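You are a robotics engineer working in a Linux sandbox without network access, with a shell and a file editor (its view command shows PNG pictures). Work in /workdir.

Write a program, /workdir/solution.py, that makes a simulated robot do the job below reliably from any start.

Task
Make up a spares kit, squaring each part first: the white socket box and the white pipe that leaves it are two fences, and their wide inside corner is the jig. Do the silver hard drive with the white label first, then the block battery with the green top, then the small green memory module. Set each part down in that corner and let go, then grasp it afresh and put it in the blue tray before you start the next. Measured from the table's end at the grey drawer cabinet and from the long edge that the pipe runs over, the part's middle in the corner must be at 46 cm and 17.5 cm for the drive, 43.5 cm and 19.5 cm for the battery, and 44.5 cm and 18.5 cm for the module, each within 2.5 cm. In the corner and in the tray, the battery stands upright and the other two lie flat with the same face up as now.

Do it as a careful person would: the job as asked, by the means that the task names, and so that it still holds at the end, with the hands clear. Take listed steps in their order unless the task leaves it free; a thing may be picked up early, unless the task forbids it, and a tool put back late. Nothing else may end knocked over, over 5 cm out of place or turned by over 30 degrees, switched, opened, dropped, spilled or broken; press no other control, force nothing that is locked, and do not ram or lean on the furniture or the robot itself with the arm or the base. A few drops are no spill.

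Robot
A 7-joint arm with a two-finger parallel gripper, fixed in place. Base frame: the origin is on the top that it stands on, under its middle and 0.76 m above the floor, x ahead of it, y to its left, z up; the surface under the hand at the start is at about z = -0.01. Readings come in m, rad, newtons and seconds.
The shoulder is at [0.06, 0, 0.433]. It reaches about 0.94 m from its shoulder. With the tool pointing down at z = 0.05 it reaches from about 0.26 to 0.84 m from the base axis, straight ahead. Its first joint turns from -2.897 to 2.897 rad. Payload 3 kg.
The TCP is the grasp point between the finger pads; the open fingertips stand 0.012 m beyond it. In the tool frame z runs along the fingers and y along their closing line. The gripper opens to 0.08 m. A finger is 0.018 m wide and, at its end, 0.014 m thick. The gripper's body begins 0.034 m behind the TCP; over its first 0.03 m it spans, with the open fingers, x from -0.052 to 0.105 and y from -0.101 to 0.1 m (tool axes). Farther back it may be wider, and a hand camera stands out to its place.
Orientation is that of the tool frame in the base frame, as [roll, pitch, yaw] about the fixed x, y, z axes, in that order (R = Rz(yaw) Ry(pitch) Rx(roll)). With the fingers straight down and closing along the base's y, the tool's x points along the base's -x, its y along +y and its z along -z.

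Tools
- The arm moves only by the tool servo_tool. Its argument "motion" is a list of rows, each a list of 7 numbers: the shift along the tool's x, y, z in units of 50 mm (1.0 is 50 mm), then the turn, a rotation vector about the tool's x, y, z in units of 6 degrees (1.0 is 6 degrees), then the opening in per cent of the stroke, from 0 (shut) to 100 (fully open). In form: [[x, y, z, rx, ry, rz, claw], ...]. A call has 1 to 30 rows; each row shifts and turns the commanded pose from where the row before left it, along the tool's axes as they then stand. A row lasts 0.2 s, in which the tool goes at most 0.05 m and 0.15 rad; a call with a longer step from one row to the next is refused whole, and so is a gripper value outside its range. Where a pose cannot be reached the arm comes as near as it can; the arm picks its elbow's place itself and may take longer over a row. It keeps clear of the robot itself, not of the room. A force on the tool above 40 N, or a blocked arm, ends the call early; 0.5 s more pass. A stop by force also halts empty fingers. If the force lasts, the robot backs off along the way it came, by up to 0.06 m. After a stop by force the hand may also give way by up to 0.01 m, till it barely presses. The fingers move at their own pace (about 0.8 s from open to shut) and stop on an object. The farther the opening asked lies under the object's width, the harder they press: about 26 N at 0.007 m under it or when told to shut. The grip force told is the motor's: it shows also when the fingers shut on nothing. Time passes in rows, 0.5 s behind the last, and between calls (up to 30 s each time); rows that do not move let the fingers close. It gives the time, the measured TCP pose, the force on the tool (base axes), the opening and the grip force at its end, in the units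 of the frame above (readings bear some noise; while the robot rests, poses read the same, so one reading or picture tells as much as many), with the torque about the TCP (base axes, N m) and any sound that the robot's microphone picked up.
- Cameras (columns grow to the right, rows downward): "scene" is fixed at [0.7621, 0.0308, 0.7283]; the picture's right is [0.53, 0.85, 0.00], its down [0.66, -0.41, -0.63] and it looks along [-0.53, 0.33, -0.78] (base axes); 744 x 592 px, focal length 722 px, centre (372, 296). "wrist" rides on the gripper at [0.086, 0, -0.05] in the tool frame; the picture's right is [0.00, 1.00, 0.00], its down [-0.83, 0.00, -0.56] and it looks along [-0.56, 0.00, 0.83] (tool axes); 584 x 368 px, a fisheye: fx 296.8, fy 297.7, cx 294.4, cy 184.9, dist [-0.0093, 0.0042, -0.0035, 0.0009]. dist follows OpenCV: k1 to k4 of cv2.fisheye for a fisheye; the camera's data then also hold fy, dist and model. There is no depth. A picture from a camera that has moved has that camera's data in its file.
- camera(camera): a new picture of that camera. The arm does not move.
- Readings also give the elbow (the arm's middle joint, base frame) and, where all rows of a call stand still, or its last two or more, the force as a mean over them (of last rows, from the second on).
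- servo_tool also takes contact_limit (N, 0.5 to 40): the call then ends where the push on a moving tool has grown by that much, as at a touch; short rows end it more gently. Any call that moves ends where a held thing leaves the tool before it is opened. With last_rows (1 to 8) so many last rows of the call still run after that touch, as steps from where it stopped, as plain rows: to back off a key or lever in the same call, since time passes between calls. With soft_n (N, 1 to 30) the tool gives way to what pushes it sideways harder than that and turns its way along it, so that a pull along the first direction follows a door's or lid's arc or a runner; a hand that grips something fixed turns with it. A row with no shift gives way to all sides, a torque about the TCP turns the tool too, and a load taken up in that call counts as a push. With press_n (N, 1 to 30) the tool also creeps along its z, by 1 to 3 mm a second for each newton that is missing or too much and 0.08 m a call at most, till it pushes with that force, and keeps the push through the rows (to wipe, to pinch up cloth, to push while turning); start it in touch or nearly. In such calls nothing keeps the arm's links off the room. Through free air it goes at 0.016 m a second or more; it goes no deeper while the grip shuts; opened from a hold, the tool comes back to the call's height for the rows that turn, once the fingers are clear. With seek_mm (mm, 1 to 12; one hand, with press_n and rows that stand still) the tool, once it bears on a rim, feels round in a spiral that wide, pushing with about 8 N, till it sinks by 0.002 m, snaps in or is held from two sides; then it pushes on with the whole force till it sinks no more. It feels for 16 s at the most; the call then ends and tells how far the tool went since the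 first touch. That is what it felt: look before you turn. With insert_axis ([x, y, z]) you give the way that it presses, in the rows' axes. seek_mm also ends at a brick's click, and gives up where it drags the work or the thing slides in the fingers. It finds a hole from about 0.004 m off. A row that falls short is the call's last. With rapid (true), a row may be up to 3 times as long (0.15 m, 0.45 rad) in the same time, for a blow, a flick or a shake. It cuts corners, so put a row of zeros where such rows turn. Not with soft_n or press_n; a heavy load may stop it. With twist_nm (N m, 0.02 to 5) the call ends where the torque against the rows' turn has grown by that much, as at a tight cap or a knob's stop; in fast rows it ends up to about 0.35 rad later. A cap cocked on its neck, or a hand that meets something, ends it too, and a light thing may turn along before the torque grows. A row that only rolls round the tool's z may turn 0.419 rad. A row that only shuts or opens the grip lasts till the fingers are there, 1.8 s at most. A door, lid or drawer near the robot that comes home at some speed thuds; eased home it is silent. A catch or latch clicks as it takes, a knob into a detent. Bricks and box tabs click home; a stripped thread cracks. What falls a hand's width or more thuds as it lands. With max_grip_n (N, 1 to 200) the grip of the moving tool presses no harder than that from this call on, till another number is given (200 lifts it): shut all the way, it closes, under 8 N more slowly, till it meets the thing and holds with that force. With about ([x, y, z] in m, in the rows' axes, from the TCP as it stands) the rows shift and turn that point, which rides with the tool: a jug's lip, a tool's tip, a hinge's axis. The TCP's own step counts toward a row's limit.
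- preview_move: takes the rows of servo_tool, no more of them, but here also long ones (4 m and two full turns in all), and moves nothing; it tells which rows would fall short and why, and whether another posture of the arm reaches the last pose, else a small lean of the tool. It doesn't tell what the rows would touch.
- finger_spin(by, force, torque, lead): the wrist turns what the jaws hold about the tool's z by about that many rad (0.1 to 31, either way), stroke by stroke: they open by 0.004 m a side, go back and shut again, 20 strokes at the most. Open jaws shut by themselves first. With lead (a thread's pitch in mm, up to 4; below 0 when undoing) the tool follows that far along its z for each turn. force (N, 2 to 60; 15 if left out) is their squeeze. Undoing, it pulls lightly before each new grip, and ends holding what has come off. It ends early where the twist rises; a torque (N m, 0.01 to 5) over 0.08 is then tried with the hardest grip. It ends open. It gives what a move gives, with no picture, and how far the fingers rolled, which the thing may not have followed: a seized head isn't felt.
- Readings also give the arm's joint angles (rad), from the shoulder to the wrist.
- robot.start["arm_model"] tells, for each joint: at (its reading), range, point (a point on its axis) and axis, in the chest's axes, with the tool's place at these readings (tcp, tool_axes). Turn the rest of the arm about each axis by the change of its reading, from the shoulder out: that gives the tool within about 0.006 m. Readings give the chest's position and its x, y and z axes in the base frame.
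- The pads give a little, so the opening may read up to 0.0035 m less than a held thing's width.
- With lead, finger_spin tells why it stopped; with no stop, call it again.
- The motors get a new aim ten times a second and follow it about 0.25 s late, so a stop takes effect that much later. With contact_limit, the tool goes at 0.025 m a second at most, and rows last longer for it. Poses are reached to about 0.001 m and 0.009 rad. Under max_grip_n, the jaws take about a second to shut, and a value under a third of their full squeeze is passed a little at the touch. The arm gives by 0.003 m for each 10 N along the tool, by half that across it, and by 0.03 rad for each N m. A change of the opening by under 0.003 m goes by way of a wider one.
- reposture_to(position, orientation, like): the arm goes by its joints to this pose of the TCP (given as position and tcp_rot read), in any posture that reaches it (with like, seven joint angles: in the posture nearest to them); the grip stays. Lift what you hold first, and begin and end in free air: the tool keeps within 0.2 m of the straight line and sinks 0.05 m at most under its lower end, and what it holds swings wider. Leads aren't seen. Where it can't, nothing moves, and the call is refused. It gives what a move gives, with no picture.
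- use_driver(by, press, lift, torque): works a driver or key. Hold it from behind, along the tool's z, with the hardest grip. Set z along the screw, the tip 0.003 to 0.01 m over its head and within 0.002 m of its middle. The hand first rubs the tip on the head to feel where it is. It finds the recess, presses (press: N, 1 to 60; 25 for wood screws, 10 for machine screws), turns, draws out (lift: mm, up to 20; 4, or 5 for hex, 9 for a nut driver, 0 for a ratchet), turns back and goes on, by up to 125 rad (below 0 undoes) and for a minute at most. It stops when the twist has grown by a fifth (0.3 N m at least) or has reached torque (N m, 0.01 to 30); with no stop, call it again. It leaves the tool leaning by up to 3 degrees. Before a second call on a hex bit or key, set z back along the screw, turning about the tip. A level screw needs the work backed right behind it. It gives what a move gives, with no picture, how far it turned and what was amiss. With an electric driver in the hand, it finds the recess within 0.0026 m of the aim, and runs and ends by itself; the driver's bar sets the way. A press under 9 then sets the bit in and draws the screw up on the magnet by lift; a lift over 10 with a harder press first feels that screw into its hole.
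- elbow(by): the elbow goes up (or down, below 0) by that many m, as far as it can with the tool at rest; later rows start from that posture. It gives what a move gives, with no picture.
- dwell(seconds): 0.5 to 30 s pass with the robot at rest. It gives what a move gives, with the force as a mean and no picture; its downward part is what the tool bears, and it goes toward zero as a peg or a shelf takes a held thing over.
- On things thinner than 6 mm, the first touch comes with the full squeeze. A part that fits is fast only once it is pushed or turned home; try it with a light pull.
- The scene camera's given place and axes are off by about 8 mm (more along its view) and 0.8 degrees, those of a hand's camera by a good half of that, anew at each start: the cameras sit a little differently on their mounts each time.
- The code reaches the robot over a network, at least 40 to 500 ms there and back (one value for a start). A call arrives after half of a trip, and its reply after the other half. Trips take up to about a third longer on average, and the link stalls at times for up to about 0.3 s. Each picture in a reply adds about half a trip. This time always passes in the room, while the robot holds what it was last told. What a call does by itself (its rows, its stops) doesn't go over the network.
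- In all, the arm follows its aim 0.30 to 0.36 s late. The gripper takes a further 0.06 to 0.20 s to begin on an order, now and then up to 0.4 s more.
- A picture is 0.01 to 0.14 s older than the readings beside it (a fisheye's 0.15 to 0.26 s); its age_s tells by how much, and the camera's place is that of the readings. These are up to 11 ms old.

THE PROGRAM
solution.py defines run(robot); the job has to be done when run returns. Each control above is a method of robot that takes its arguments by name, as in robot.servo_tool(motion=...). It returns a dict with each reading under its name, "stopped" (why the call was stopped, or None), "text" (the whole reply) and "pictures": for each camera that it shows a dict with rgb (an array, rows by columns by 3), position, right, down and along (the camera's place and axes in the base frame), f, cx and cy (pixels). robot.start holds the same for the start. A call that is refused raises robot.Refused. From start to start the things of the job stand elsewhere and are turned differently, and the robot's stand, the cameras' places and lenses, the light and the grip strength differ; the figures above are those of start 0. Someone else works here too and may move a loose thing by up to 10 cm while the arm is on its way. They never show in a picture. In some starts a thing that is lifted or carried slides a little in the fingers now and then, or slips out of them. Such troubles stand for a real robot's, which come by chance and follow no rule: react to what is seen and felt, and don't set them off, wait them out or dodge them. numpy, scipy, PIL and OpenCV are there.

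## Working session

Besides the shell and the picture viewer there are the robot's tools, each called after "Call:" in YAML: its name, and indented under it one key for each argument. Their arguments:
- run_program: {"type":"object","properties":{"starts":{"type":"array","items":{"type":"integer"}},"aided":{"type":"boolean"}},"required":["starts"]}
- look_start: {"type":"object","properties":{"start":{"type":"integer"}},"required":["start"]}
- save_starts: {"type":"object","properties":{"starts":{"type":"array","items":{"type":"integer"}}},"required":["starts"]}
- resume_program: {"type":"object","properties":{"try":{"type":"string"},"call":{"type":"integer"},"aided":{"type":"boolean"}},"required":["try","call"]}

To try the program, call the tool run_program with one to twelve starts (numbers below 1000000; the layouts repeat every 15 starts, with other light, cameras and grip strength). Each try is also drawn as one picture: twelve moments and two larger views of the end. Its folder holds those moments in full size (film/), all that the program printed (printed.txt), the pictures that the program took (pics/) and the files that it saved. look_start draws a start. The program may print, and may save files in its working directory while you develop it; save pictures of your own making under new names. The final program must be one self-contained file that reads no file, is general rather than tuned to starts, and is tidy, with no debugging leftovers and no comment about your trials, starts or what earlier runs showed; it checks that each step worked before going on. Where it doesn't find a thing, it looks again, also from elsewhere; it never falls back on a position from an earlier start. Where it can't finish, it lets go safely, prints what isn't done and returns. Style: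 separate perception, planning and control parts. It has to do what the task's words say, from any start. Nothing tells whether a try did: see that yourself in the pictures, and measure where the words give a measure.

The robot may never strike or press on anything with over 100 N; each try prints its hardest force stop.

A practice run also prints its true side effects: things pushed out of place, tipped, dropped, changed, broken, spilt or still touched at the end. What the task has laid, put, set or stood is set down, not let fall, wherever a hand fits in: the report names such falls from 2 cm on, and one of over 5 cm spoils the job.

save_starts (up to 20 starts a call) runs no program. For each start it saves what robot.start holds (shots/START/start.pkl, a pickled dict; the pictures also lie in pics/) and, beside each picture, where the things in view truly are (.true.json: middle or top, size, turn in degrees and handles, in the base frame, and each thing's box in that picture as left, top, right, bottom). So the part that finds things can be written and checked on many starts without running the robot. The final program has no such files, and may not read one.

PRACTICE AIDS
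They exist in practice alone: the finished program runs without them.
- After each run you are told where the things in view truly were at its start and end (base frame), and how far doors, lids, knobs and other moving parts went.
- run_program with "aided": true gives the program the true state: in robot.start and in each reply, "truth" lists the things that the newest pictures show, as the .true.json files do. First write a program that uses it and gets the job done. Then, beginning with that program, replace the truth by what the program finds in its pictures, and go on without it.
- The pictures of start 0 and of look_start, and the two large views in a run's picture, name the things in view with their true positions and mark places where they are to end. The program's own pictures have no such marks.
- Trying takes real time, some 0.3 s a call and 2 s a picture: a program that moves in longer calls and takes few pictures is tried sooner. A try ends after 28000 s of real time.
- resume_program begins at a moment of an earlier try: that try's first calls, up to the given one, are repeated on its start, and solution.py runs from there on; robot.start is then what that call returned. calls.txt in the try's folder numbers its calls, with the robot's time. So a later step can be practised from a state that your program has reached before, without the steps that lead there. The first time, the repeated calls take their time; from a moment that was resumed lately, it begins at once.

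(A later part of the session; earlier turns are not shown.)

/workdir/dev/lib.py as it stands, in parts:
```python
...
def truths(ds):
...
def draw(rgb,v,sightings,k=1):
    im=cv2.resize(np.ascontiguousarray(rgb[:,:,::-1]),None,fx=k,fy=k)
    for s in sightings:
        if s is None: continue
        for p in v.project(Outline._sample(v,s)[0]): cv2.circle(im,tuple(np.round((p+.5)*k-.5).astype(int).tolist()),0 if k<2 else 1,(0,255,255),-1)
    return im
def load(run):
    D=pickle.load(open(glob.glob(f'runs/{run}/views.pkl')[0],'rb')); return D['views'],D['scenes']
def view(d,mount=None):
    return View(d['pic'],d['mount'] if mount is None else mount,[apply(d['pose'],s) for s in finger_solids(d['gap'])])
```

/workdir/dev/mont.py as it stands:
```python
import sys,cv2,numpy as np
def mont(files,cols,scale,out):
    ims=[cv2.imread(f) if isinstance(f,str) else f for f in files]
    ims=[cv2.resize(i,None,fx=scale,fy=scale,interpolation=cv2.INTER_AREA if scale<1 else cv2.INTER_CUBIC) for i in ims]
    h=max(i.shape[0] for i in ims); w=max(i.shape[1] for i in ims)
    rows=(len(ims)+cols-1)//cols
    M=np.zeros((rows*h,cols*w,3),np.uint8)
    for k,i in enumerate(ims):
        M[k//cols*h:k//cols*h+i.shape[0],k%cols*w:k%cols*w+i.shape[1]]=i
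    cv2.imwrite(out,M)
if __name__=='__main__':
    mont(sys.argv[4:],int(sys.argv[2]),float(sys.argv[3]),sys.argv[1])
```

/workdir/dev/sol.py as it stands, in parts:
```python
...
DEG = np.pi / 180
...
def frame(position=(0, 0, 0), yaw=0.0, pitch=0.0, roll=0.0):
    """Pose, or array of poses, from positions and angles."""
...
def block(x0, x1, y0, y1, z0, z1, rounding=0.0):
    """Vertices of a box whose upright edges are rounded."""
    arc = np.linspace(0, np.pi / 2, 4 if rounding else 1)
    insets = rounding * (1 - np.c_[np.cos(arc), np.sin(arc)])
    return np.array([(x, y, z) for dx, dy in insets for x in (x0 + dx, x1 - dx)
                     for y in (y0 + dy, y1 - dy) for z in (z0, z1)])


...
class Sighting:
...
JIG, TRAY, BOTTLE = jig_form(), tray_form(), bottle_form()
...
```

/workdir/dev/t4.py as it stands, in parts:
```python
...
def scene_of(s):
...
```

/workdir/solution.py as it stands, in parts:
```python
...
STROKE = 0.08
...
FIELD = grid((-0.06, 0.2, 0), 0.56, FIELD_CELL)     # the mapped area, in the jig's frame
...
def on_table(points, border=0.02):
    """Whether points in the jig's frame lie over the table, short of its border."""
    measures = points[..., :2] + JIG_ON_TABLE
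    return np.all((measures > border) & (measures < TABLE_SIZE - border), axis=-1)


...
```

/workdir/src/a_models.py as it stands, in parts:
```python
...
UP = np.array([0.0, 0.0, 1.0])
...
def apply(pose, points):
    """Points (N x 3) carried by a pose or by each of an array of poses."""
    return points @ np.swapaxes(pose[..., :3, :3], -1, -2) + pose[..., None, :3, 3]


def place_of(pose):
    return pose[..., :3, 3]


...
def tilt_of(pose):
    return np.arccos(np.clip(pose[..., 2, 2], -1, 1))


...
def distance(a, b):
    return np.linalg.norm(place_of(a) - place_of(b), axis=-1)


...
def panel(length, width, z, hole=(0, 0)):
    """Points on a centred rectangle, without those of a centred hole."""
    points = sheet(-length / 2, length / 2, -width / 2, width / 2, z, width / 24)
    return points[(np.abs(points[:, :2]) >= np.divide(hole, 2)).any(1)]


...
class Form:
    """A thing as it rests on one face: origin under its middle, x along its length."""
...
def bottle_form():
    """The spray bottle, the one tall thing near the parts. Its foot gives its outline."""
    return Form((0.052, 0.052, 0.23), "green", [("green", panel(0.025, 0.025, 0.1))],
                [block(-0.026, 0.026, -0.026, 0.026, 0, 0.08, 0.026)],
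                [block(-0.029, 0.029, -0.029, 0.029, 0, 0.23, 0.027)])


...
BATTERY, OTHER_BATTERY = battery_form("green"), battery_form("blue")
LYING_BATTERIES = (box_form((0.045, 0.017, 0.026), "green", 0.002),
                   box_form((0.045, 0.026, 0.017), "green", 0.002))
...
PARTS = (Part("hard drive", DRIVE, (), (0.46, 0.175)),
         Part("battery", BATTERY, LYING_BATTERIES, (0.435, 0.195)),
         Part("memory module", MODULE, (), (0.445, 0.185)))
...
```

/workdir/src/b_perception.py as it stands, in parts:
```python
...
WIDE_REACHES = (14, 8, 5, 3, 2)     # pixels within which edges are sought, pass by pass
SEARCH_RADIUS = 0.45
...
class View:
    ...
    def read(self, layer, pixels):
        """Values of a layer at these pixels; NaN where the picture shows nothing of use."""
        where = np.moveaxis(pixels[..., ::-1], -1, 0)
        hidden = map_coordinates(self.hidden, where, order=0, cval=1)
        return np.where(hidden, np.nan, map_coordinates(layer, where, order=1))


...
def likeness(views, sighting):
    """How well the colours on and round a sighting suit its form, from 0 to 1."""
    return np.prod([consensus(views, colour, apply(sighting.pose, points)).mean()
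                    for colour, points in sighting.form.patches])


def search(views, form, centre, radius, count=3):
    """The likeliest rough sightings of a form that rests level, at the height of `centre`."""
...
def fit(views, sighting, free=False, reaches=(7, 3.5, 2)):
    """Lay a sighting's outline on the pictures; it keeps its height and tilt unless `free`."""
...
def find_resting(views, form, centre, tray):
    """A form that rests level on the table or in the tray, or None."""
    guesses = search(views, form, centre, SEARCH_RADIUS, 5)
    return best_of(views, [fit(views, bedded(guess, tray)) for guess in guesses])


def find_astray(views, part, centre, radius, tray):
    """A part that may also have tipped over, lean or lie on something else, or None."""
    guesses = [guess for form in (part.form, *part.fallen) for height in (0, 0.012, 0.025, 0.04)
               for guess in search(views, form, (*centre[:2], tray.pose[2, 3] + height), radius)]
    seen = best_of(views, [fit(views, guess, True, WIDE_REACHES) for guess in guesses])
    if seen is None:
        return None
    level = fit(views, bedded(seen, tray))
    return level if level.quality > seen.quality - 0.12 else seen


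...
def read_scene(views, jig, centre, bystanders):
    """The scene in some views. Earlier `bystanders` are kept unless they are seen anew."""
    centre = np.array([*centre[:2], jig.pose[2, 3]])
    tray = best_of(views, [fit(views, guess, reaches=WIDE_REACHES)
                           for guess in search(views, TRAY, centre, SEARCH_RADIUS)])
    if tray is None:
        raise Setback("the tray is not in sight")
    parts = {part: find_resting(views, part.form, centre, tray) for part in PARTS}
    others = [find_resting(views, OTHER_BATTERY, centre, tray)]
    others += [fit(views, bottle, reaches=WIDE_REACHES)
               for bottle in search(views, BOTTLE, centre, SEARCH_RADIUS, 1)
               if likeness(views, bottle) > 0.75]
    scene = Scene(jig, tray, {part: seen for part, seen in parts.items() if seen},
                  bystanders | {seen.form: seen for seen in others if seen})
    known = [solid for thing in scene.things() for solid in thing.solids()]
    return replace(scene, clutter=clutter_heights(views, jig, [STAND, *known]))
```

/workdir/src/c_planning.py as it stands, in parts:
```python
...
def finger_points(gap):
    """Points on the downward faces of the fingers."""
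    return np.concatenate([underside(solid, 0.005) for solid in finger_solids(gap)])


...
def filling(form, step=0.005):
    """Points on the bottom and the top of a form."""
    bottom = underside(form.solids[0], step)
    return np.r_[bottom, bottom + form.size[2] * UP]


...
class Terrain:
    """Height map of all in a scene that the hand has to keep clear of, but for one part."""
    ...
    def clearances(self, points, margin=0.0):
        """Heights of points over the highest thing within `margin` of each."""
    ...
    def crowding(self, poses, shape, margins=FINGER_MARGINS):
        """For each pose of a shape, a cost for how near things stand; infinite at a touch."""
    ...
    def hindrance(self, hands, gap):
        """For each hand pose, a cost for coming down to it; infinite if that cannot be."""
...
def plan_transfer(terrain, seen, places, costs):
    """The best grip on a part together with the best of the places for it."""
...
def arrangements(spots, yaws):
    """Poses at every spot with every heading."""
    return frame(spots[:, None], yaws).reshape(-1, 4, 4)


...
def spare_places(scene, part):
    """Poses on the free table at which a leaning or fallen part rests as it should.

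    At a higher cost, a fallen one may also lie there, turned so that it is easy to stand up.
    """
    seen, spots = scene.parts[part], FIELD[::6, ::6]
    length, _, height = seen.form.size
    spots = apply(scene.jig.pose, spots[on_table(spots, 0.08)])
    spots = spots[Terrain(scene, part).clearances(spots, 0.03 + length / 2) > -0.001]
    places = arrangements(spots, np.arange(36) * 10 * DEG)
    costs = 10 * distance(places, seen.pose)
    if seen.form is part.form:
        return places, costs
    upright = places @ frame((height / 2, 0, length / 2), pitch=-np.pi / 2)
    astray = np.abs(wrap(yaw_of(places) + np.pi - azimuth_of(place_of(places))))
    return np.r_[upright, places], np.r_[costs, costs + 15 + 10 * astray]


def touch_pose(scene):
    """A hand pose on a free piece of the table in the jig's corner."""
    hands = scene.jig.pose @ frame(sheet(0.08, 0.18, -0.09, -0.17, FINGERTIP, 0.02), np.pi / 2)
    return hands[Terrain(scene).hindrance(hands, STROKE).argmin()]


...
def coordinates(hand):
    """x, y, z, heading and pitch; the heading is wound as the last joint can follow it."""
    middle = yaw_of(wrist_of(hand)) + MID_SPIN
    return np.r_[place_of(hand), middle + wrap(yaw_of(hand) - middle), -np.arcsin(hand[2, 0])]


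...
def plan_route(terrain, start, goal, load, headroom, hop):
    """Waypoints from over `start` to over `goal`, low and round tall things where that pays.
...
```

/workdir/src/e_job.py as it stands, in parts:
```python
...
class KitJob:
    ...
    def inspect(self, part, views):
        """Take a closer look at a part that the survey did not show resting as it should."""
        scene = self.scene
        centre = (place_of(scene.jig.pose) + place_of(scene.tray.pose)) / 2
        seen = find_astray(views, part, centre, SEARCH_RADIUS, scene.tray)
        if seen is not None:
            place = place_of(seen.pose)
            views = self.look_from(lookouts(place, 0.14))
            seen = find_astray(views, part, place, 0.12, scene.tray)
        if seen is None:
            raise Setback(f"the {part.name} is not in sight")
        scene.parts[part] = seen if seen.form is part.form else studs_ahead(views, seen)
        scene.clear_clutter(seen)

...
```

```bash
cd /workdir && cat dev/t6.py; cat dev/t4.py; ls runs; cat shots/0/*.true.json 2>/dev/null | head -5; ls shots/0 shots/0/pics; python3 -c "
import json
d=json.load(open([f for f in __import__('glob').glob('shots/0/pics/*scene*.true.json')][0]))
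for t in (d['things'] if isinstance(d,dict) else d): print(t)
" | cut -c1-260
```

```text
from lib import *
cal=pickle.load(open('dev/cal.pkl','rb')); sets=[]
for run,(m,jp,tp,_) in cal.items():
    D=pickle.load(open(f'runs/{run}/views.pkl','rb'))['views']; sets.append((truths(D[:10]),[mkview(d,m) for d in D if d['tag']=='ring'],jp))
D,S=load('006_start0')
for s in S[2:]: sets.append((truths(D[:10]),[view(d) for d in D[s['n']-5:s['n']]],s['jig']))
for tr,V,jp in sets:
    b=tr['flux cleaner bottle']; B=frame(b['centre'],b['yaw']*DEG); o=[]; g=search(V,BOTTLE,place_of(jp),.5,1)[0]
    for a,r,h in((.036,.026,.08),(.036,.026,.06),(.04,.026,.07)):
        F=replace(BOTTLE,solids=[block(-r,r,-r,r,0.003,h,r)*(a/r,1,1)])
        f=max((fit(V,Sighting(F,g.pose@frame(yaw=y)),reaches=WIDE_REACHES) for y in np.arange(4)*45*DEG),key=lambda s:s.quality); o+=[(place_of(relative(B,f.pose))[:2]*1000).round(),round(wrap(yaw_of(f.pose)/DEG-b['yaw'],180)),round(f.quality,2),'|']
    print(*o)
# offline planning on all layouts from truth
from lib import *
import json
cal=pickle.load(open('dev/cal.pkl','rb'))
def scene_of(s):
    T=[{'truth':json.load(open(f'shots/{s}/pics/000_{c}.true.json'))['things']} for c in('scene','wrist')]; tr=truths(T)
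    if 'blue parts tray' not in tr: return None
    tz=tr['blue parts tray']['foot_top_z'][0]
    if 'insulating tape' in tr: t=tr['insulating tape']; J=frame((*t['centre'][:2],tz),(t['yaw']+180)*DEG)@frame((.398-.23,.215-.10,0))
    else: v=[View(pickle.load(open(f'shots/{s}/start.pkl','rb'))['pictures']['scene'])]; J=search(v,JIG,np.array([.06,0,tz]),.95)[0].pose
    def S(F,n,off=0): return Sighting(F,frame((*tr[n]['centre'][:2],tz),(tr[n]['yaw']+off)*DEG)) if n in tr else None
    cl=np.minimum(cal['004_start8'][3],.04)
    by={BOTTLE:Sighting(BOTTLE,J@frame((.098-.398,.12-.215,0)))}
    if 'blue' in tr: by[OTHER_BATTERY]=S(OTHER_BATTERY,'blue')
    parts=dict(zip(PARTS,(S(DRIVE,'spare hard drive'),S(BATTERY,'block battery'),S(MODULE,'spare memory module',90))))
    return Scene(Sighting(JIG,J),S(TRAY,'blue parts tray'),{k:v for k,v in parts.items() if v},by,cl)
def render(sc,routes):
    T=Terrain(sc); im=cv2.applyColorMap(np.clip(T.widened[0]/.08*255,0,255).astype(np.uint8),cv2.COLORMAP_BONE)
    for k,r in enumerate(routes):
        P=np.round(apply(T.from_base,place_of(r))[:,1::-1]/T.CELL).astype(np.int32); cv2.polylines(im,[P],False,[(0,0,255),(0,255,0),(255,128,0)][k//2%3],1)
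    return cv2.resize(np.ascontiguousarray(im.transpose(1,0,2)[::-1][130:500,80:420]),None,fx=1,fy=1)
if __name__=='__main__':
  ims=[]
  for s in map(int,sys.argv[1:]) if sys.argv[1:] else range(15):
    sc=scene_of(s)
    if sc is None: continue
    print('layout',s,[p.name for p in PARTS if p not in sc.parts]); routes=[]
    if sc.tray is None: continue
    for part in list(sc.parts):
        for where,base in((jig_places,sc.jig.pose),(tray_places,sc.tray.pose)):
            t=time.time(); T=Terrain(sc,part); seen=sc.parts[part]
            try:
                g,pl=plan_transfer(T,seen,*where(sc,part)); t1=time.time(); goal=pl@np.linalg.inv(g.held)
                r=plan_route(T,g.hand,goal,np.r_[finger_points(g.width),apply(g.held,filling(seen.form,.012))],.012+.6*g.bite,.08); routes.append(r)
            except Setback as e: print('   ',part.name,where.__name__,'FAIL',e); continue
            L=relative(base,pl)
            print(f"    {part.name[:7]} {where.__name__[:4]} t{t1-t:.1f}+{time.time()-t1:.1f} w{g.width} b{g.bite:.3f} off{g.held[0,3]*1000:.0f} p{tilt_of(g.hand)/DEG:.0f} c{g.cost:.1f} h{T.hindrance(goal[None],g.opening)[0]:.1f} at {(place_of(L)[:2]*1000).round()} {yaw_of(L)/DEG:.0f} z{((r[:,2,3]-g.hand[2,3])*1000).round()}")
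            sc.parts[part]=replace(seen,pose=pl)
    ims.append(render(sc,routes))
  mont(ims,5,1,'dev/m1.png')
002_start1
003_start0
004_start0
004_start2
004_start8
005_start1
005_start2
005_start3
005_start4
005_start5
005_start6
006_start0
shots/0:
pics
start.pkl

shots/0/pics:
000_scene.json
000_scene.png
000_scene.true.json
000_wrist.json
000_wrist.png
000_wrist.true.json
{'name': 'spare hard drive', 'centre': [0.402, 0.315, -0.006], 'size': [0.1, 0.07, 0.007], 'yaw': -127.0, 'tilt': 0, 'foot_top_z': [-0.01, -0.003], 'box': [365, 369, 451, 427]}
{'name': 'orange work table', 'top': [0.751, 0.907, -0.01], 'size': [1.825, 0.89], 'yaw': -135.0}
{'name': 'blue parts tray', 'top': [0.275, 0.474, -0.007], 'size': [0.18, 0.12], 'yaw': -132.0}
{'name': 'block battery', 'centre': [0.375, 0.225, 0.014], 'size': [0.026, 0.017, 0.048], 'yaw': -9.0, 'tilt': 0, 'foot_top_z': [-0.01, 0.038], 'box': [321, 387, 343, 428]}
{'name': 'spare memory module', 'centre': [0.275, 0.278, -0.008], 'size': [0.03, 0.068, 0.003], 'yaw': -147.0, 'tilt': 0, 'foot_top_z': [-0.01, -0.007], 'box': [306, 317, 350, 363]}
{'name': 'blue parts tray', 'centre': [0.275, 0.474, -0.001], 'size': [0.2, 0.14, 0.018], 'yaw': -132.0, 'tilt': 0, 'foot_top_z': [-0.01, 0.008], 'box': [373, 226, 529, 324]}
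{'name': 'dusting brush', 'centre': [0.151, 0.317, -0.006], 'size': [0.188, 0.026, 0.008], 'yaw': -51.0, 'tilt': 0, 'foot_top_z': [-0.01, -0.001], 'box': [271, 218, 333, 319]}
{'name': 'socket box switch', 'centre': [0.517, 0.41, 0.035], 'handles': [[0.517, 0.409, 0.04]], 'moves': 'turns', 'axis': [0.71, 0.71, 0.0], 'pivot': [0.516, 0.41, 0.032], 'now': 12.0, 'shut_open': [-12.0, 12.0], 'box': [527, 396, 552, 429]}
{'name': 'block battery', 'centre': [0.367, 0.17, 0.014], 'size': [0.026, 0.017, 0.048], 'yaw': -150.0, 'tilt': 0, 'foot_top_z': [-0.01, 0.038], 'box': [272, 405, 301, 444]}
{'name': 'flux cleaner bottle', 'centre': [0.41, 0.071, 0.102], 'size': [0.099, 0.052, 0.225], 'yaw': 115.0, 'tilt': 0, 'foot_top_z': [-0.01, 0.215], 'box': [139, 367, 263, 536]}
{'name': 'flux cleaner bottle trigger', 'centre': [0.423, 0.043, 0.17], 'handles': [[0.426, 0.037, 0.165]], 'moves': 'turns', 'axis': [0.91, 0.42, 0.0], 'pivot': [0.421, 0.047, 0.193], 'now': -0.0, 'shut_open': [0.0, 20.0], 'box': [162, 444, 183, 471]}
{'name': 'insulating tape', 'centre': [0.509, 0.17, 0.0], 'size': [0.062, 0.062, 0.019], 'yaw': -135.0, 'tilt': 0, 'foot_top_z': [-0.01, 0.009], 'box': [322, 501, 383, 566]}
{'name': 'foam wiping pad', 'centre': [0.576, 0.237, 0.002], 'corners': [[0.573, 0.2, 0.006], [0.612, 0.247, 0.005], [0.58, 0.274, -0.002], [0.541, 0.227, -0.001]], 'top_z': 0.014, 'box': [410, 524, 477, 580]}
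```

View /workdir/start0/pics/000_scene.png

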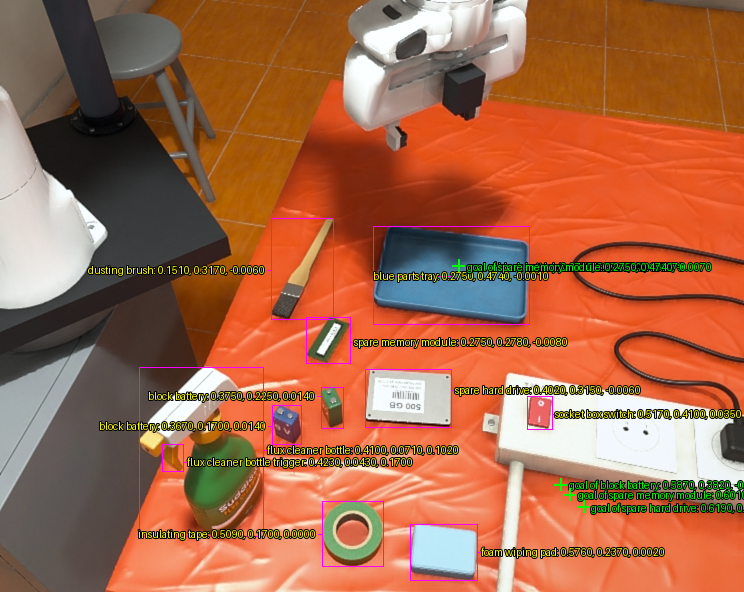

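```bash
cd /workdir && cat > dev/t7.py <<'E'
from lib import *
D,S=load('006_start0')
tr=truths(D[:10]); b=tr['flux cleaner bottle']; B=frame((*b['centre'][:2],b['foot_top_z'][0]),b['yaw']*DEG)
F=replace(BOTTLE,solids=[block(-.026,.026,-.026,.026,.003,.07,.026)*(.04/.026,1,1),block(-.0495,.0495,-.015,.015,.19,.225)])
ims=[]
for d in D[1:6]+D[S[2]['n']-5:S[2]['n']][:1]:
    v=view(d,D[-1]['mount']); ims.append(draw(d['pic']['rgb'],v,[Sighting(F,B)]))
mont(ims,3,1,'dev/m1.png')
E
python3 dev/t7.py && echo ok
```

```text
ok
```

View /workdir/dev/m1.png

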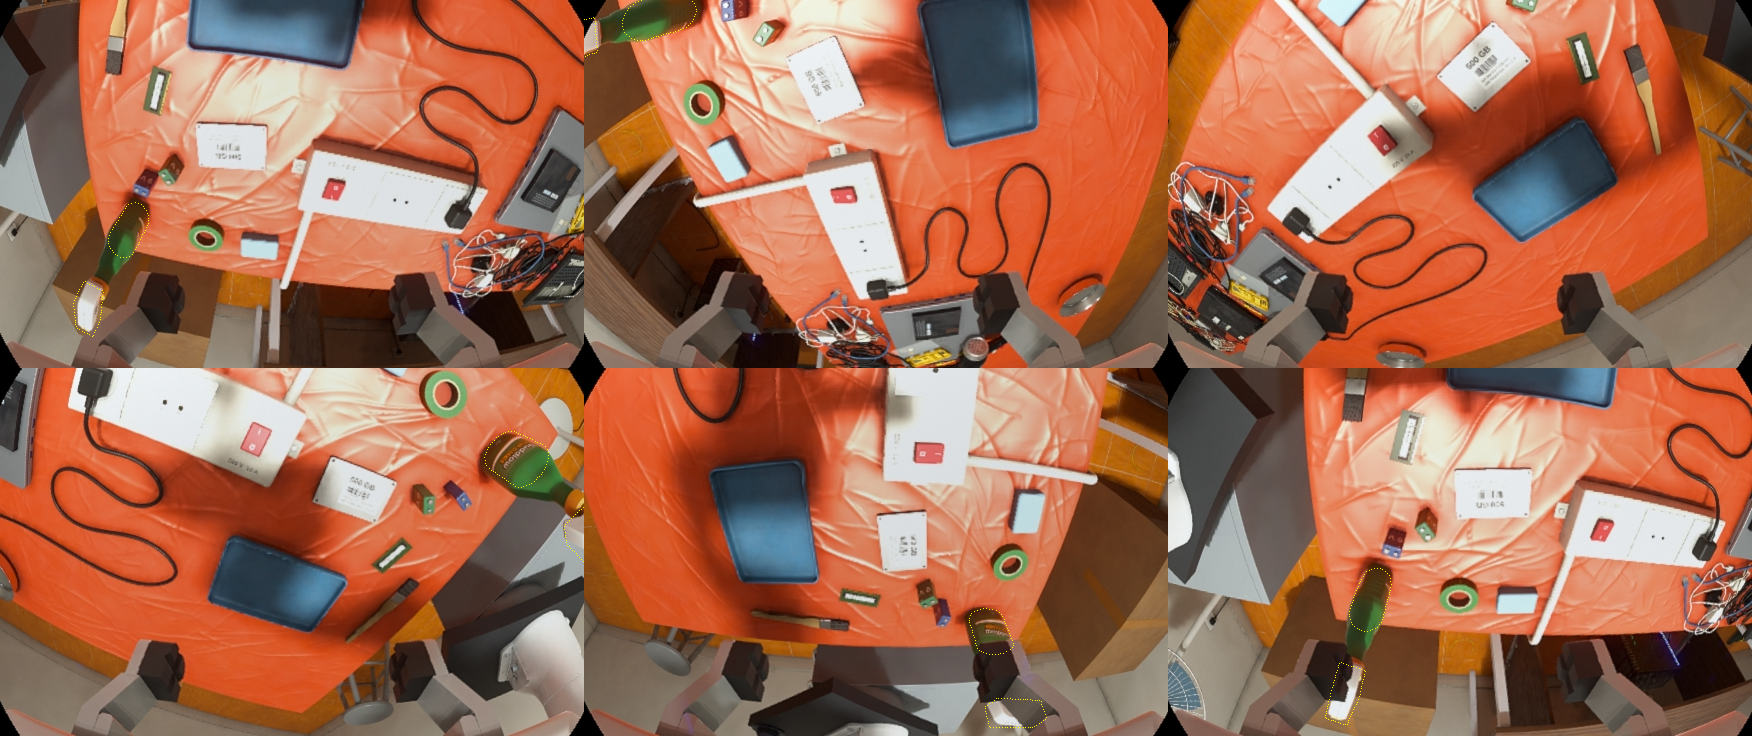

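```bash
cd /workdir && python3 - <<'E'
import re
def sub(f,a,b):
    s=open(f).read(); assert s.count(a)==1,(f,a,s.count(a)); open(f,'w').write(s.replace(a,b))
sub('src/a_models.py','''    """The spray bottle, the one tall thing near the parts. Its foot gives its outline."""
    return Form((0.052, 0.052, 0.23), "green", [("green", panel(0.025, 0.025, 0.1))],
                [block(-0.026, 0.026, -0.026, 0.026, 0, 0.08, 0.026)],
                [block(-0.029, 0.029, -0.029, 0.029, 0, 0.23, 0.027)])
''','''    """The spray bottle, the one tall thing near the parts. Its oval foot gives its outline."""
    cylinder = block(-1, 1, -1, 1, 0, 1, 1)
    return Form((0.08, 0.052, 0.23), "green", [("green", panel(0.025, 0.025, 0.1))],
                [cylinder * (0.04, 0.026, 0.067) + 0.003 * UP], [cylinder * (0.044, 0.029, 0.23)])
''')
sub('src/b_perception.py','''    others = [find_resting(views, OTHER_BATTERY, centre, tray)]
    others += [fit(views, bottle, reaches=WIDE_REACHES)
               for bottle in search(views, BOTTLE, centre, SEARCH_RADIUS, 1)
               if likeness(views, bottle) > 0.75]
''','''    others = find_resting(views, OTHER_BATTERY, centre, tray), find_bottle(views, centre)
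''')
sub('src/b_perception.py','''def find_astray(''','''def find_bottle(views, centre):
    """The spray bottle, or None. Only its outline tells which way it is turned."""
    fits = [fit(views, Sighting(BOTTLE, pose), reaches=WIDE_REACHES)
            for guess in search(views, BOTTLE, centre, SEARCH_RADIUS, 1)
            if likeness(views, guess) > 0.75
            for pose in guess.pose @ frame(yaw=np.arange(4) * 45 * DEG)]
    return max(fits, key=lambda seen: seen.quality, default=None)


def find_astray(''')
sub('src/e_job.py','''        if seen is not None:
            place = place_of(seen.pose)
''','''        if seen is not None and (seen.form is not part.form or tilt_of(seen.pose) > DEG):
            place = place_of(seen.pose)
''')
sub('src/c_planning.py','''    upright = places @ frame((height / 2, 0, length / 2), pitch=-np.pi / 2)
''','''    # It is let go a little short of upright, which spares the hand's back from the table.
    upright = (places @ frame(0.001 * UP, pitch=6 * DEG)
               @ frame((height / 2, 0, length / 2), pitch=-np.pi / 2))
''')
E
cat > dev/t8.py <<'E'
# offline: lying battery recovery planning
from t4 import *
rng=np.random.default_rng(int(sys.argv[1]))
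for s in (0,2,3,5,8,11):
    sc=scene_of(s); part=PARTS[1]
    for k in range(2):
        form=LYING_BATTERIES[k]
        while True:
            P=sc.jig.pose@frame((rng.uniform(-.2,.1),rng.uniform(-.1,.15),0),rng.uniform(0,6.28))
            if np.isfinite(Terrain(sc,part).crowding(P[None],filling(form)))[0]: break
        sc.parts[part]=Sighting(form,P); o=[]
        for step in range(3):
            t=time.time(); T=Terrain(sc,part); seen=sc.parts[part]
            try:
                g,pl=plan_transfer(T,seen,*spare_places(sc,part)); goal=pl@np.linalg.inv(g.held)
                r=plan_route(T,g.hand,goal,np.r_[finger_points(g.width),apply(g.held,filling(seen.form,.012))],.012+.6*g.bite,.08)
            except Setback as e: o.append(f'FAIL {e} t{time.time()-t:.0f}'); break
            o.append(f"t{time.time()-t:.0f} w{g.width} b{g.bite:.3f} off{g.held[0,3]*1000:.0f} p{coordinates(g.hand)[4]/DEG:.0f} -> p{coordinates(goal)[4]/DEG:.0f} parttilt{tilt_of(pl)/DEG:.0f} d{distance(pl,seen.pose):.2f} n{len(r)}")
            sc.parts[part]=replace(seen,pose=pl)
            if tilt_of(pl)>1: break
        print(s,k,place_of(P).round(2),*o,sep=' | ')
E
sed -i 's/J@frame((.098-.398,.12-.215,0))/J@frame((.098-.398,.12-.215,0),70*DEG)/' dev/t4.py
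timeout 560 python3 dev/t8.py 1 2>&1 | tail -20
```

```text
0 | 0 | [ 0.42  0.43 -0.01] | t26 w0.045 b0.026 off0 p-0 -> p-0 parttilt0 d0.16 n5 | t34 w0.017 b0.026 off5 p-20 -> p64 parttilt84 d0.34 n9
0 | 1 | [ 0.47  0.25 -0.01] | t22 w0.026 b0.017 off-3 p8 -> p8 parttilt0 d0.03 n3 | t35 w0.026 b0.013 off4 p-20 -> p64 parttilt84 d0.31 n9
2 | 0 | [0.27 0.49 0.  ] | t18 w0.017 b0.026 off0 p-0 -> p-0 parttilt0 d0.03 n2 | t17 w0.017 b0.026 off0 p-0 -> p-0 parttilt0 d0.00 n2 | t19 w0.017 b0.026 off0 p-0 -> p-0 parttilt0 d0.00 n2
2 | 1 | [0.27 0.57 0.  ] | t10 w0.026 b0.017 off-0 p0 -> p-0 parttilt0 d0.04 n3 | t18 w0.026 b0.013 off4 p-20 -> p64 parttilt84 d0.09 n7
3 | 0 | [0.44 0.38 0.  ] | t25 w0.017 b0.019 off3 p-20 -> p64 parttilt84 d0.33 n9
3 | 1 | [0.22 0.46 0.  ] | t4 w0.026 b0.017 off-3 p8 -> p8 parttilt0 d0.09 n3 | t23 w0.026 b0.017 off0 p-0 -> p-0 parttilt0 d0.00 n2 | t23 w0.026 b0.017 off0 p-0 -> p-0 parttilt0 d0.00 n2
5 | 0 | [ 0.5   0.57 -0.01] | t5 w0.045 b0.026 off6 p0 -> p-0 parttilt0 d0.07 n3 | t36 w0.017 b0.019 off3 p-20 -> p64 parttilt84 d0.28 n9
5 | 1 | [ 0.4   0.39 -0.01] | t47 w0.026 b0.013 off4 p-20 -> p64 parttilt84 d0.07 n7
8 | 0 | [ 0.74 -0.14 -0.01] | t40 w0.017 b0.019 off7 p-20 -> p64 parttilt84 d0.34 n9
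8 | 1 | [ 0.46 -0.01 -0.01] | t25 w0.026 b0.017 off5 p-20 -> p64 parttilt84 d0.08 n7
11 | 0 | [0.1  0.62 0.  ] | t17 w0.017 b0.026 off0 p-0 -> p-0 parttilt0 d0.03 n3 | t24 w0.017 b0.026 off0 p-0 -> p-0 parttilt0 d0.02 n3 | t21 w0.017 b0.026 off0 p-0 -> p-0 parttilt0 d0.00 n2
11 | 1 | [0.3  0.54 0.  ] | t15 w0.026 b0.017 off5 p-20 -> p64 parttilt84 d0.31 n9
```

```bash
cd /workdir && cat > dev/ed.py <<'E'
def sub(f,a,b):
    import glob; f=glob.glob(f'src/{f}_*.py')[0] if len(f)==1 else f
    s=open(f).read(); assert s.count(a)==1,(f,a,s.count(a)); open(f,'w').write(s.replace(a,b))
E
python3 - <<'E'
import sys; sys.path.insert(0,'dev')
from ed import sub
s=open('src/c_planning.py').read()
a=s[s.index('    seen, spots = scene.parts[part], FIELD[::6, ::6]'):s.index('def touch_pose')]
sub('c',a,'''    seen, spots, terrain = scene.parts[part], FIELD[::8, ::8], Terrain(scene, part)
    length, _, height = seen.form.size
    spots = apply(scene.jig.pose, spots[on_table(spots, 0.08)])
    spots = spots[terrain.clearances(spots, 0.03 + length / 2) > -0.001]
    places = arrangements(spots, np.arange(24) * 15 * DEG)
    costs = 10 * distance(places, seen.pose)
    if seen.form is part.form:
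        return places, costs
    # It is let go a little short of upright, which keeps the hand's back off the table.
    upright = (places @ frame(0.001 * UP, pitch=8 * DEG)
               @ frame((height / 2, 0, length / 2), pitch=-np.pi / 2))
    slanted_hands = places @ frame((0.01, 0, 0.016), np.pi, -20 * DEG)
    return (np.r_[upright, places],
            np.r_[costs, costs + 25 + terrain.hindrance(slanted_hands, STROKE / 2)])


''')
E
timeout 560 python3 dev/t8.py 1 2>&1 | tail -20; cat src/*.py dev/debug.py > solution.py
```

```text
0 | 0 | [ 0.42  0.43 -0.01] | t14 w0.045 b0.026 off0 p-0 -> p-0 parttilt0 d0.13 n3 | t13 w0.017 b0.026 off5 p-20 -> p62 parttilt82 d0.37 n10
0 | 1 | [ 0.47  0.25 -0.01] | t12 w0.026 b0.017 off3 p-8 -> p-8 parttilt0 d0.31 n7 | t14 w0.026 b0.017 off5 p-20 -> p62 parttilt82 d0.37 n10
2 | 0 | [0.27 0.49 0.  ] | t13 w0.017 b0.026 off0 p-0 -> p-0 parttilt0 d0.04 n3 | t6 w0.017 b0.026 off5 p-20 -> p62 parttilt82 d0.26 n8
2 | 1 | [0.27 0.57 0.  ] | t6 w0.026 b0.017 off-0 p0 -> p-0 parttilt0 d0.06 n3 | t6 w0.026 b0.017 off5 p-20 -> p62 parttilt82 d0.26 n8
3 | 0 | [0.44 0.38 0.  ] | t13 w0.017 b0.010 off11 p-8 -> p74 parttilt82 d0.38 n10
3 | 1 | [0.22 0.46 0.  ] | t3 w0.026 b0.017 off-3 p8 -> p8 parttilt0 d0.05 n3 | t6 w0.026 b0.017 off5 p-20 -> p62 parttilt82 d0.02 n8
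5 | 0 | [ 0.5   0.57 -0.01] | t3 w0.045 b0.026 off6 p0 -> p-0 parttilt0 d0.23 n5 | t16 w0.017 b0.019 off3 p-20 -> p62 parttilt82 d0.08 n7
5 | 1 | [ 0.4   0.39 -0.01] | t20 w0.026 b0.007 off12 p-8 -> p74 parttilt82 d0.23 n9
8 | 0 | [ 0.74 -0.14 -0.01] | t17 w0.017 b0.019 off7 p-20 -> p62 parttilt82 d0.36 n9
8 | 1 | [ 0.46 -0.01 -0.01] | t10 w0.026 b0.017 off5 p-20 -> p62 parttilt82 d0.09 n7
11 | 0 | [0.1  0.62 0.  ] | t8 w0.017 b0.026 off0 p-0 -> p-0 parttilt0 d0.04 n2 | t6 w0.017 b0.026 off5 p-20 -> p62 parttilt82 d0.37 n11
11 | 1 | [0.3  0.54 0.  ] | t6 w0.026 b0.017 off5 p-20 -> p62 parttilt82 d0.32 n9
```

Call:
run_program:
  starts: [1,2,3,4]
  aided: true

```text
start 1: the program ran to its end; ended at 866 s after 524 calls; force stops 0; side effects: none; picture: runs/007_start1/film.png
truly, at the start (base frame, m): spare hard drive middle [0.373, 0.394, -0.006], turned -127.0 degrees; orange work table top [0.751, 0.907, -0.01], turned -135.0 degrees; blue parts tray top [0.27, 0.479, -0.007], turned -132.0 degrees; block battery middle [0.388, 0.234, 0.014], turned -3.0 degrees; spare memory module middle [0.298, 0.281, -0.008], turned -147.0 degrees; blue parts tray middle [0.27, 0.479, -0.001], turned -132.0 degrees; socket box switch middle [0.517, 0.41, 0.035], turned to 12.0 degrees (shut -12.0, open 12.0); dusting brush middle [0.146, 0.321, -0.006], turned -51.0 degrees; block battery middle [0.362, 0.175, 0.014], turned -150.0 degrees; flux cleaner bottle middle [0.41, 0.071, 0.102], turned 115.0 degrees; flux cleaner bottle trigger middle [0.423, 0.043, 0.17], turned to -0.0 degrees (shut 0.0, open 20.0); insulating tape middle [0.509, 0.17, 0.0], turned -135.0 degrees; foam wiping pad middle [0.576, 0.237, 0.002]; hair dryer plug middle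 [0.665, 0.559, 0.039], turned -135.0 degrees
truly, at the end (base frame, m): spare hard drive middle [0.249, 0.456, -0.002], turned -42.0 degrees; blue parts tray top [0.27, 0.479, -0.007], turned -132.0 degrees; block battery middle [0.278, 0.549, 0.018], turned 138.0 degrees; spare memory module middle [0.446, 0.312, -0.008], turned 46.0 degrees; blue parts tray middle [0.27, 0.479, -0.001], turned -132.0 degrees; dusting brush middle [0.146, 0.321, -0.006], turned -51.0 degrees; socket box switch middle [0.517, 0.41, 0.035], turned to 12.0 degrees (shut -12.0, open 12.0); hair dryer cord middle [0.519, 0.765, -0.004]; block battery middle [0.362, 0.175, 0.014], turned -150.0 degrees; hair dryer plug middle [0.665, 0.559, 0.039], turned -135.0 degrees
truly, parts that move: socket box switch turns from -12 (shut) to 12 (open) degrees: 12 at the start, 12 to 12 on the way, 12 at the end; flux cleaner bottle trigger turns from 0 (shut) to 20 (open) degrees: -0 at the start, -0 to -0 on the way, -0 at the end
Setback: the hard drive is not where it was
Setback: the part slipped out of the fingers
Setback: the held thing left the tool; the commanded pose is now the measured one
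Not done: memory module

start 2: the program ran to its end; ended at 1044 s after 511 calls; force stops 0; side effects: none; picture: runs/007_start2/film.png
truly, at the start (base frame, m): spare hard drive middle [0.278, 0.377, 0.004], turned 8.0 degrees; blue parts tray top [0.27, 0.189, 0.003], turned 3.0 degrees; block battery middle [0.37, 0.496, 0.024], turned 0.0 degrees; spare memory module middle [0.495, 0.402, 0.002], turned -12.0 degrees; dusting brush middle [0.469, 0.213, 0.004], turned 84.0 degrees; block battery middle [0.42, 0.469, 0.024], turned -15.0 degrees; blue parts tray middle [0.27, 0.189, 0.009], turned 3.0 degrees; flux cleaner bottle middle [0.46, 0.64, 0.112], turned -110.0 degrees
truly, at the end (base frame, m): spare hard drive middle [0.302, 0.189, 0.008], turned -177.0 degrees; blue parts tray top [0.27, 0.189, 0.003], turned 3.0 degrees; block battery middle [0.333, 0.14, 0.028], turned -177.0 degrees; spare memory module middle [0.214, 0.174, 0.006], turned 93.0 degrees; socket box switch middle [0.145, 0.476, 0.045], turned to 12.0 degrees (shut -12.0, open 12.0); foam wiping pad middle [0.225, 0.64, 0.012]; insulating tape middle [0.32, 0.64, 0.01], turned 0.0 degrees; flux cleaner bottle middle [0.46, 0.64, 0.112], turned -110.0 degrees; hair dryer plug middle [-0.065, 0.475, 0.049], turned 0.0 degrees; block battery middle [0.42, 0.469, 0.024], turned -15.0 degrees; network plug middle [-0.134, 0.586, 0.005], turned -47.0 degrees
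truly, parts that move: socket box switch turns from -12 (shut) to 12 (open) degrees: 12 at the start, 12 to 12 on the way, 12 at the end; flux cleaner bottle trigger turns from 0 (shut) to 20 (open) degrees: -0 at the start, -0 to -0 on the way, -0 at the end; top spares cabinet drawer slides from 0 (shut) to 355 (open) mm: 0 at the start, 0 to 0 on the way, 0 at the end; second spares cabinet drawer slides from 0 (shut) to 355 (open) mm: 0 at the start, 0 to 0 on the way, 0 at the end
Setback: the tray is not where it was
Setback: the tray is not where it was
Setback: the fingers met something on the way down
Setback: the memory module is not in sight
Setback: the memory module is not in sight
The kit is complete: all three parts were squared and are in the tray.

start 3: the program ran to its end; ended at 797 s after 413 calls; force stops 1, the hardest at 40 N; side effects: none; picture: runs/007_start3/film.png
truly, at the start (base frame, m): spare hard drive middle [0.442, 0.31, 0.004], turned 8.0 degrees; blue parts tray top [0.399, 0.12, 0.003], turned 3.0 degrees; block battery middle [0.5, 0.38, 0.024], turned -139.0 degrees; spare memory module middle [0.603, 0.314, 0.002], turned -12.0 degrees; blue parts tray middle [0.399, 0.12, 0.009], turned 3.0 degrees; dusting brush middle [0.598, 0.144, 0.004], turned 84.0 degrees; block battery middle [0.549, 0.4, 0.024], turned -15.0 degrees; socket box switch middle [0.245, 0.376, 0.045], turned to 12.0 degrees (shut -12.0, open 12.0)
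truly, at the end (base frame, m): spare hard drive middle [0.429, 0.122, 0.008], turned 93.0 degrees; blue parts tray top [0.397, 0.12, 0.003], turned 3.0 degrees; block battery middle [0.343, 0.158, 0.028], turned -87.0 degrees; spare memory module middle [0.346, 0.094, 0.006], turned 3.0 degrees; block battery middle [0.549, 0.4, 0.024], turned -15.0 degrees; flux cleaner bottle middle [0.56, 0.54, 0.112], turned -110.0 degrees; socket box switch middle [0.245, 0.376, 0.045], turned to 12.0 degrees (shut -12.0, open 12.0); blue parts tray middle [0.397, 0.12, 0.009], turned 3.0 degrees; dusting brush middle [0.598, 0.144, 0.004], turned 84.0 degrees; insulating tape middle [0.42, 0.54, 0.01], turned 0.0 degrees; foam wiping pad middle [0.325, 0.54, 0.012]
truly, parts that move: socket box switch turns from -12 (shut) to 12 (open) degrees: 12 at the start, 12 to 12 on the way, 12 at the end; flux cleaner bottle trigger turns from 0 (shut) to 20 (open) degrees: -0 at the start, -0 to -0 on the way, -0 at the end; second spares cabinet drawer slides from 0 (shut) to 355 (open) mm: 0 at the start, 0 to 0 on the way, 0 at the end
Setback: stopped in row 4: the held thing left the tool; the commanded pose is now the measured one
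Setback: stopped in row 1: the held thing left the tool; the commanded pose is now the measured one
Setback: the held thing left the tool; the commanded pose is now the measured one
The kit is complete: all three parts were squared and are in the tray.

start 4: the program ran to its end; ended at 505 s after 260 calls; force stops 0; side effects: none; picture: runs/007_start4/film.png
truly, at the start (base frame, m): spare hard drive middle [0.358, 0.438, -0.006], turned -127.0 degrees; orange work table top [0.751, 0.978, -0.01], turned -135.0 degrees; blue parts tray top [0.221, 0.599, -0.007], turned -132.0 degrees; block battery middle [0.39, 0.368, 0.014], turned -121.0 degrees; spare memory module middle [0.237, 0.322, -0.008], turned -147.0 degrees; flux cleaner bottle trigger middle [0.423, 0.114, 0.17], turned to -0.0 degrees (shut 0.0, open 20.0); flux cleaner bottle middle [0.41, 0.142, 0.102], turned 115.0 degrees; insulating tape middle [0.509, 0.241, 0.0], turned -135.0 degrees; foam wiping pad middle [0.576, 0.308, 0.002]; block battery middle [0.313, 0.295, 0.014], turned -150.0 degrees
truly, at the end (base frame, m): spare hard drive middle [0.199, 0.577, -0.002], turned 138.0 degrees; blue parts tray top [0.221, 0.599, -0.007], turned -132.0 degrees; block battery middle [0.23, 0.668, 0.018], turned -42.0 degrees; spare memory module middle [0.271, 0.619, -0.004], turned -132.0 degrees; socket box switch middle [0.517, 0.48, 0.035], turned to 12.0 degrees (shut -12.0, open 12.0); blue parts tray middle [0.221, 0.599, -0.001], turned -132.0 degrees; block battery middle [0.313, 0.295, 0.014], turned -150.0 degrees; dusting brush middle [0.097, 0.441, -0.006], turned -51.0 degrees; hair dryer plug middle [0.665, 0.629, 0.039], turned -135.0 degrees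; foam wiping pad middle [0.576, 0.308, 0.002]
truly, parts that move: flux cleaner bottle trigger turns from 0 (shut) to 20 (open) degrees: -0 at the start, -0 to -0 on the way, -0 at the end; socket box switch turns from -12 (shut) to 12 (open) degrees: 12 at the start, 12 to 12 on the way, 12 at the end; top spares cabinet drawer slides from 0 (shut) to 355 (open) mm: 0 at the start, 0 to 0 on the way, 0 at the end
The kit is complete: all three parts were squared and are in the tray.
```

```bash
cd /workdir && cat > dev/sum.sh <<'E'
#!/bin/bash
# brief log: no scene bodies unless large error
grep -v '   \.' runs/$1/log.txt | grep -v '^        ' | cut -c1-${2:-170}
E
chmod +x dev/sum.sh; dev/sum.sh 007_start1
```

```text
[23 c18] CAL [12.   4.2 -8.9] [ -3.8 -44.1  81.1] 0.0
[23 c18] SCENE pic6 
[50 c30] CAL [-2.2 -1.7 -0.2] [-3.4  6.2  8.5] -0.0099
[50 c30] SCENE pic9 
[83 c53] SCENE pic14 
[83 c53] PLAN w0.07 b0.007 off0 p0 c1.7 -> [ 0.6323  0.3776 -0.0099] tilt 0
[94 c58] LOOK pic14 drive7 [ 0.35   0.425 -0.01 ] y39 t0 q0.07 err [-19.5  98.3] -13d tilt 0 m0.00 moved 39.7
[94 c58] SETBACK in work the hard drive is not where it was
[121 c79] SCENE pic20 
[121 c79] PLAN w0.07 b0.007 off0 p0 c1.7 -> [ 0.6323  0.3776 -0.0099] tilt 0
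[133 c85] LOOK pic20 drive7 [ 0.37   0.327 -0.01 ] y53 t0 q0.95 err [ 0.1 -0.4] 1d tilt 0 m0.82 moved 0.8
[166 c102] LOOK pic21 drive7 [ 0.633  0.378 -0.01 ] y135 t0 q0.74 err [-0.  -0.7] -0d tilt 0 m0.47 moved 0.9
[166 c102] INJIG hard drive True [  5. -14.] [  5. -14.]
[166 c102] PLAN w0.07 b0.007 off-0 p0 c1.6 -> [ 0.2498  0.4548 -0.0069] tilt 0
[170 c106] LOOK pic22 drive7 [ 0.633  0.378 -0.01 ] y135 t0 q0.70 err [ 0.2 -0.8] -0d tilt 0 m0.42 moved 0.2
[192 c119] LOOK pic23 tray18 [ 0.27   0.481 -0.01 ] y48 t0 q0.59 err [0.5 1.5] -0d tilt 0 m0.20 moved 2.1
[229 c146] SCENE pic29 
[229 c146] PLAN w0.017 b0.033 off0 p0 c3.1 -> [ 0.592   0.3798 -0.0099] tilt 0
[243 c152] LOOK pic29 battery45 [ 0.389  0.233 -0.01 ] y-3 t0 q0.88 err [ 1.1 -0.7] -0d tilt 0 m0.56 moved 0.5
[288 c171] LOOK pic30 battery45 [ 0.594  0.378 -0.01 ] y134 t0 q0.90 err [-0.2  0.2] -1d tilt 0 m0.72 moved 2.4
[288 c171] INJIG battery True [ 2. -6.] [ 2. -7.]
[288 c171] PLAN w0.017 b0.033 off-0 p0 c0.3 -> [ 0.2788  0.5472 -0.0069] tilt 0
[291 c175] LOOK pic31 battery45 [ 0.594  0.378 -0.01 ] y135 t0 q0.89 err [-0.2  0.1] -0d tilt 0 m0.71 moved 0.2
[319 c190] LOOK pic32 tray18 [ 0.271  0.478 -0.01 ] y48 t0 q1.00 err [ 1.  -0.8] -0d tilt 0 m0.58 moved 0.6
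[362 c218] SCENE pic38 
[362 c218] PLAN w0.03 b0.002 off-0 p0 c1.3 -> [ 0.6132  0.3755 -0.0099] tilt 0
[375 c223] LOOK pic38 module2 [ 0.299  0.281 -0.01 ] y123 t0 q0.92 err [ 0.7 -0.2] -0d tilt 0 m0.71 moved 0.4
[401 c235] STOP stopped in row 11: the held thing left the tool; the commanded pose is now the measured one
[401 c235] SETBACK in work the part slipped out of the fingers
[436 c262] SCENE pic44 
[436 c262] PLAN w0.03 b0.002 off-0 p0 c2.0 -> [ 0.6132  0.3755 -0.0099] tilt 0
[446 c268] LOOK pic44 module2 [ 0.614  0.375 -0.01 ] y135 t0 q0.97 err [ 0.5 -0. ] -0d tilt 0 m0.78 moved 1.0
[467 c279] LOOK pic45 module2 [ 0.613  0.376 -0.01 ] y135 t0 q1.00 err [ 0.5 -0. ] 0d tilt 0 m0.83 moved 0.8
[467 c279] INJIG memory module True [  4. -11.] [  3. -11.]
[467 c279] PLAN w0.03 b0.002 off8 p0 c2.5 -> [ 0.321   0.4985 -0.0069] tilt 0
[469 c282] LOOK pic46 module2 [ 0.612  0.376 -0.01 ] y135 t0 q0.98 err [ 0.5 -0.2] -0d tilt 0 m0.77 moved 0.1
[488 c292] STOP the held thing left the tool; the commanded pose is now the measured one
[488 c292] SETBACK in work the held thing left the tool; the commanded pose is now the measured one
[522 c318] SCENE pic52 
[522 c318] ASTRAY pic52 battery26 [0.275 0.552 0.008] y138 t36 q0.74 err [-2.5  3.2] -0d tilt 0
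[566 c345] ASTRAY pic57 battery45 [ 0.278  0.549 -0.007] y138 t0 q0.58 err [ 0.5 -0.3] 0d tilt 0
[600 c367] SCENE pic62 
[600 c367] ASTRAY pic62 battery26 [0.275 0.552 0.009] y138 t37 q0.76 err [-2.7  2.7] -0d tilt 0
[637 c386] ASTRAY pic67 battery45 [ 0.278  0.549 -0.007] y138 t0 q0.58 err [ 0.4 -0.4] -0d tilt 0
[674 c410] SCENE pic72 
[674 c410] ASTRAY pic72 battery26 [0.276 0.551 0.009] y138 t36 q0.73 err [-2.   2.3] -0d tilt 0
[719 c436] ASTRAY pic77 battery45 [ 0.278  0.549 -0.007] y138 t0 q0.56 err [ 0.4 -0.5] 0d tilt 0
[752 c458] SCENE pic82 
[752 c458] ASTRAY pic82 battery26 [0.276 0.552 0.008] y137 t37 q0.73 err [-2.3  3. ] -1d tilt 0
[795 c483] ASTRAY pic87 battery45 [ 0.278  0.549 -0.007] y138 t0 q0.49 err [ 0.3 -0.3] 0d tilt 0
[830 c506] SCENE pic92 
[830 c506] ASTRAY pic92 battery26 [0.276 0.551 0.009] y138 t38 q0.75 err [-2.   2.2] -0d tilt 0
[866 c524] ASTRAY pic97 battery45 [ 0.278  0.549 -0.007] y138 t0 q0.58 err [ 0.4 -0.4] -0d tilt 0
```

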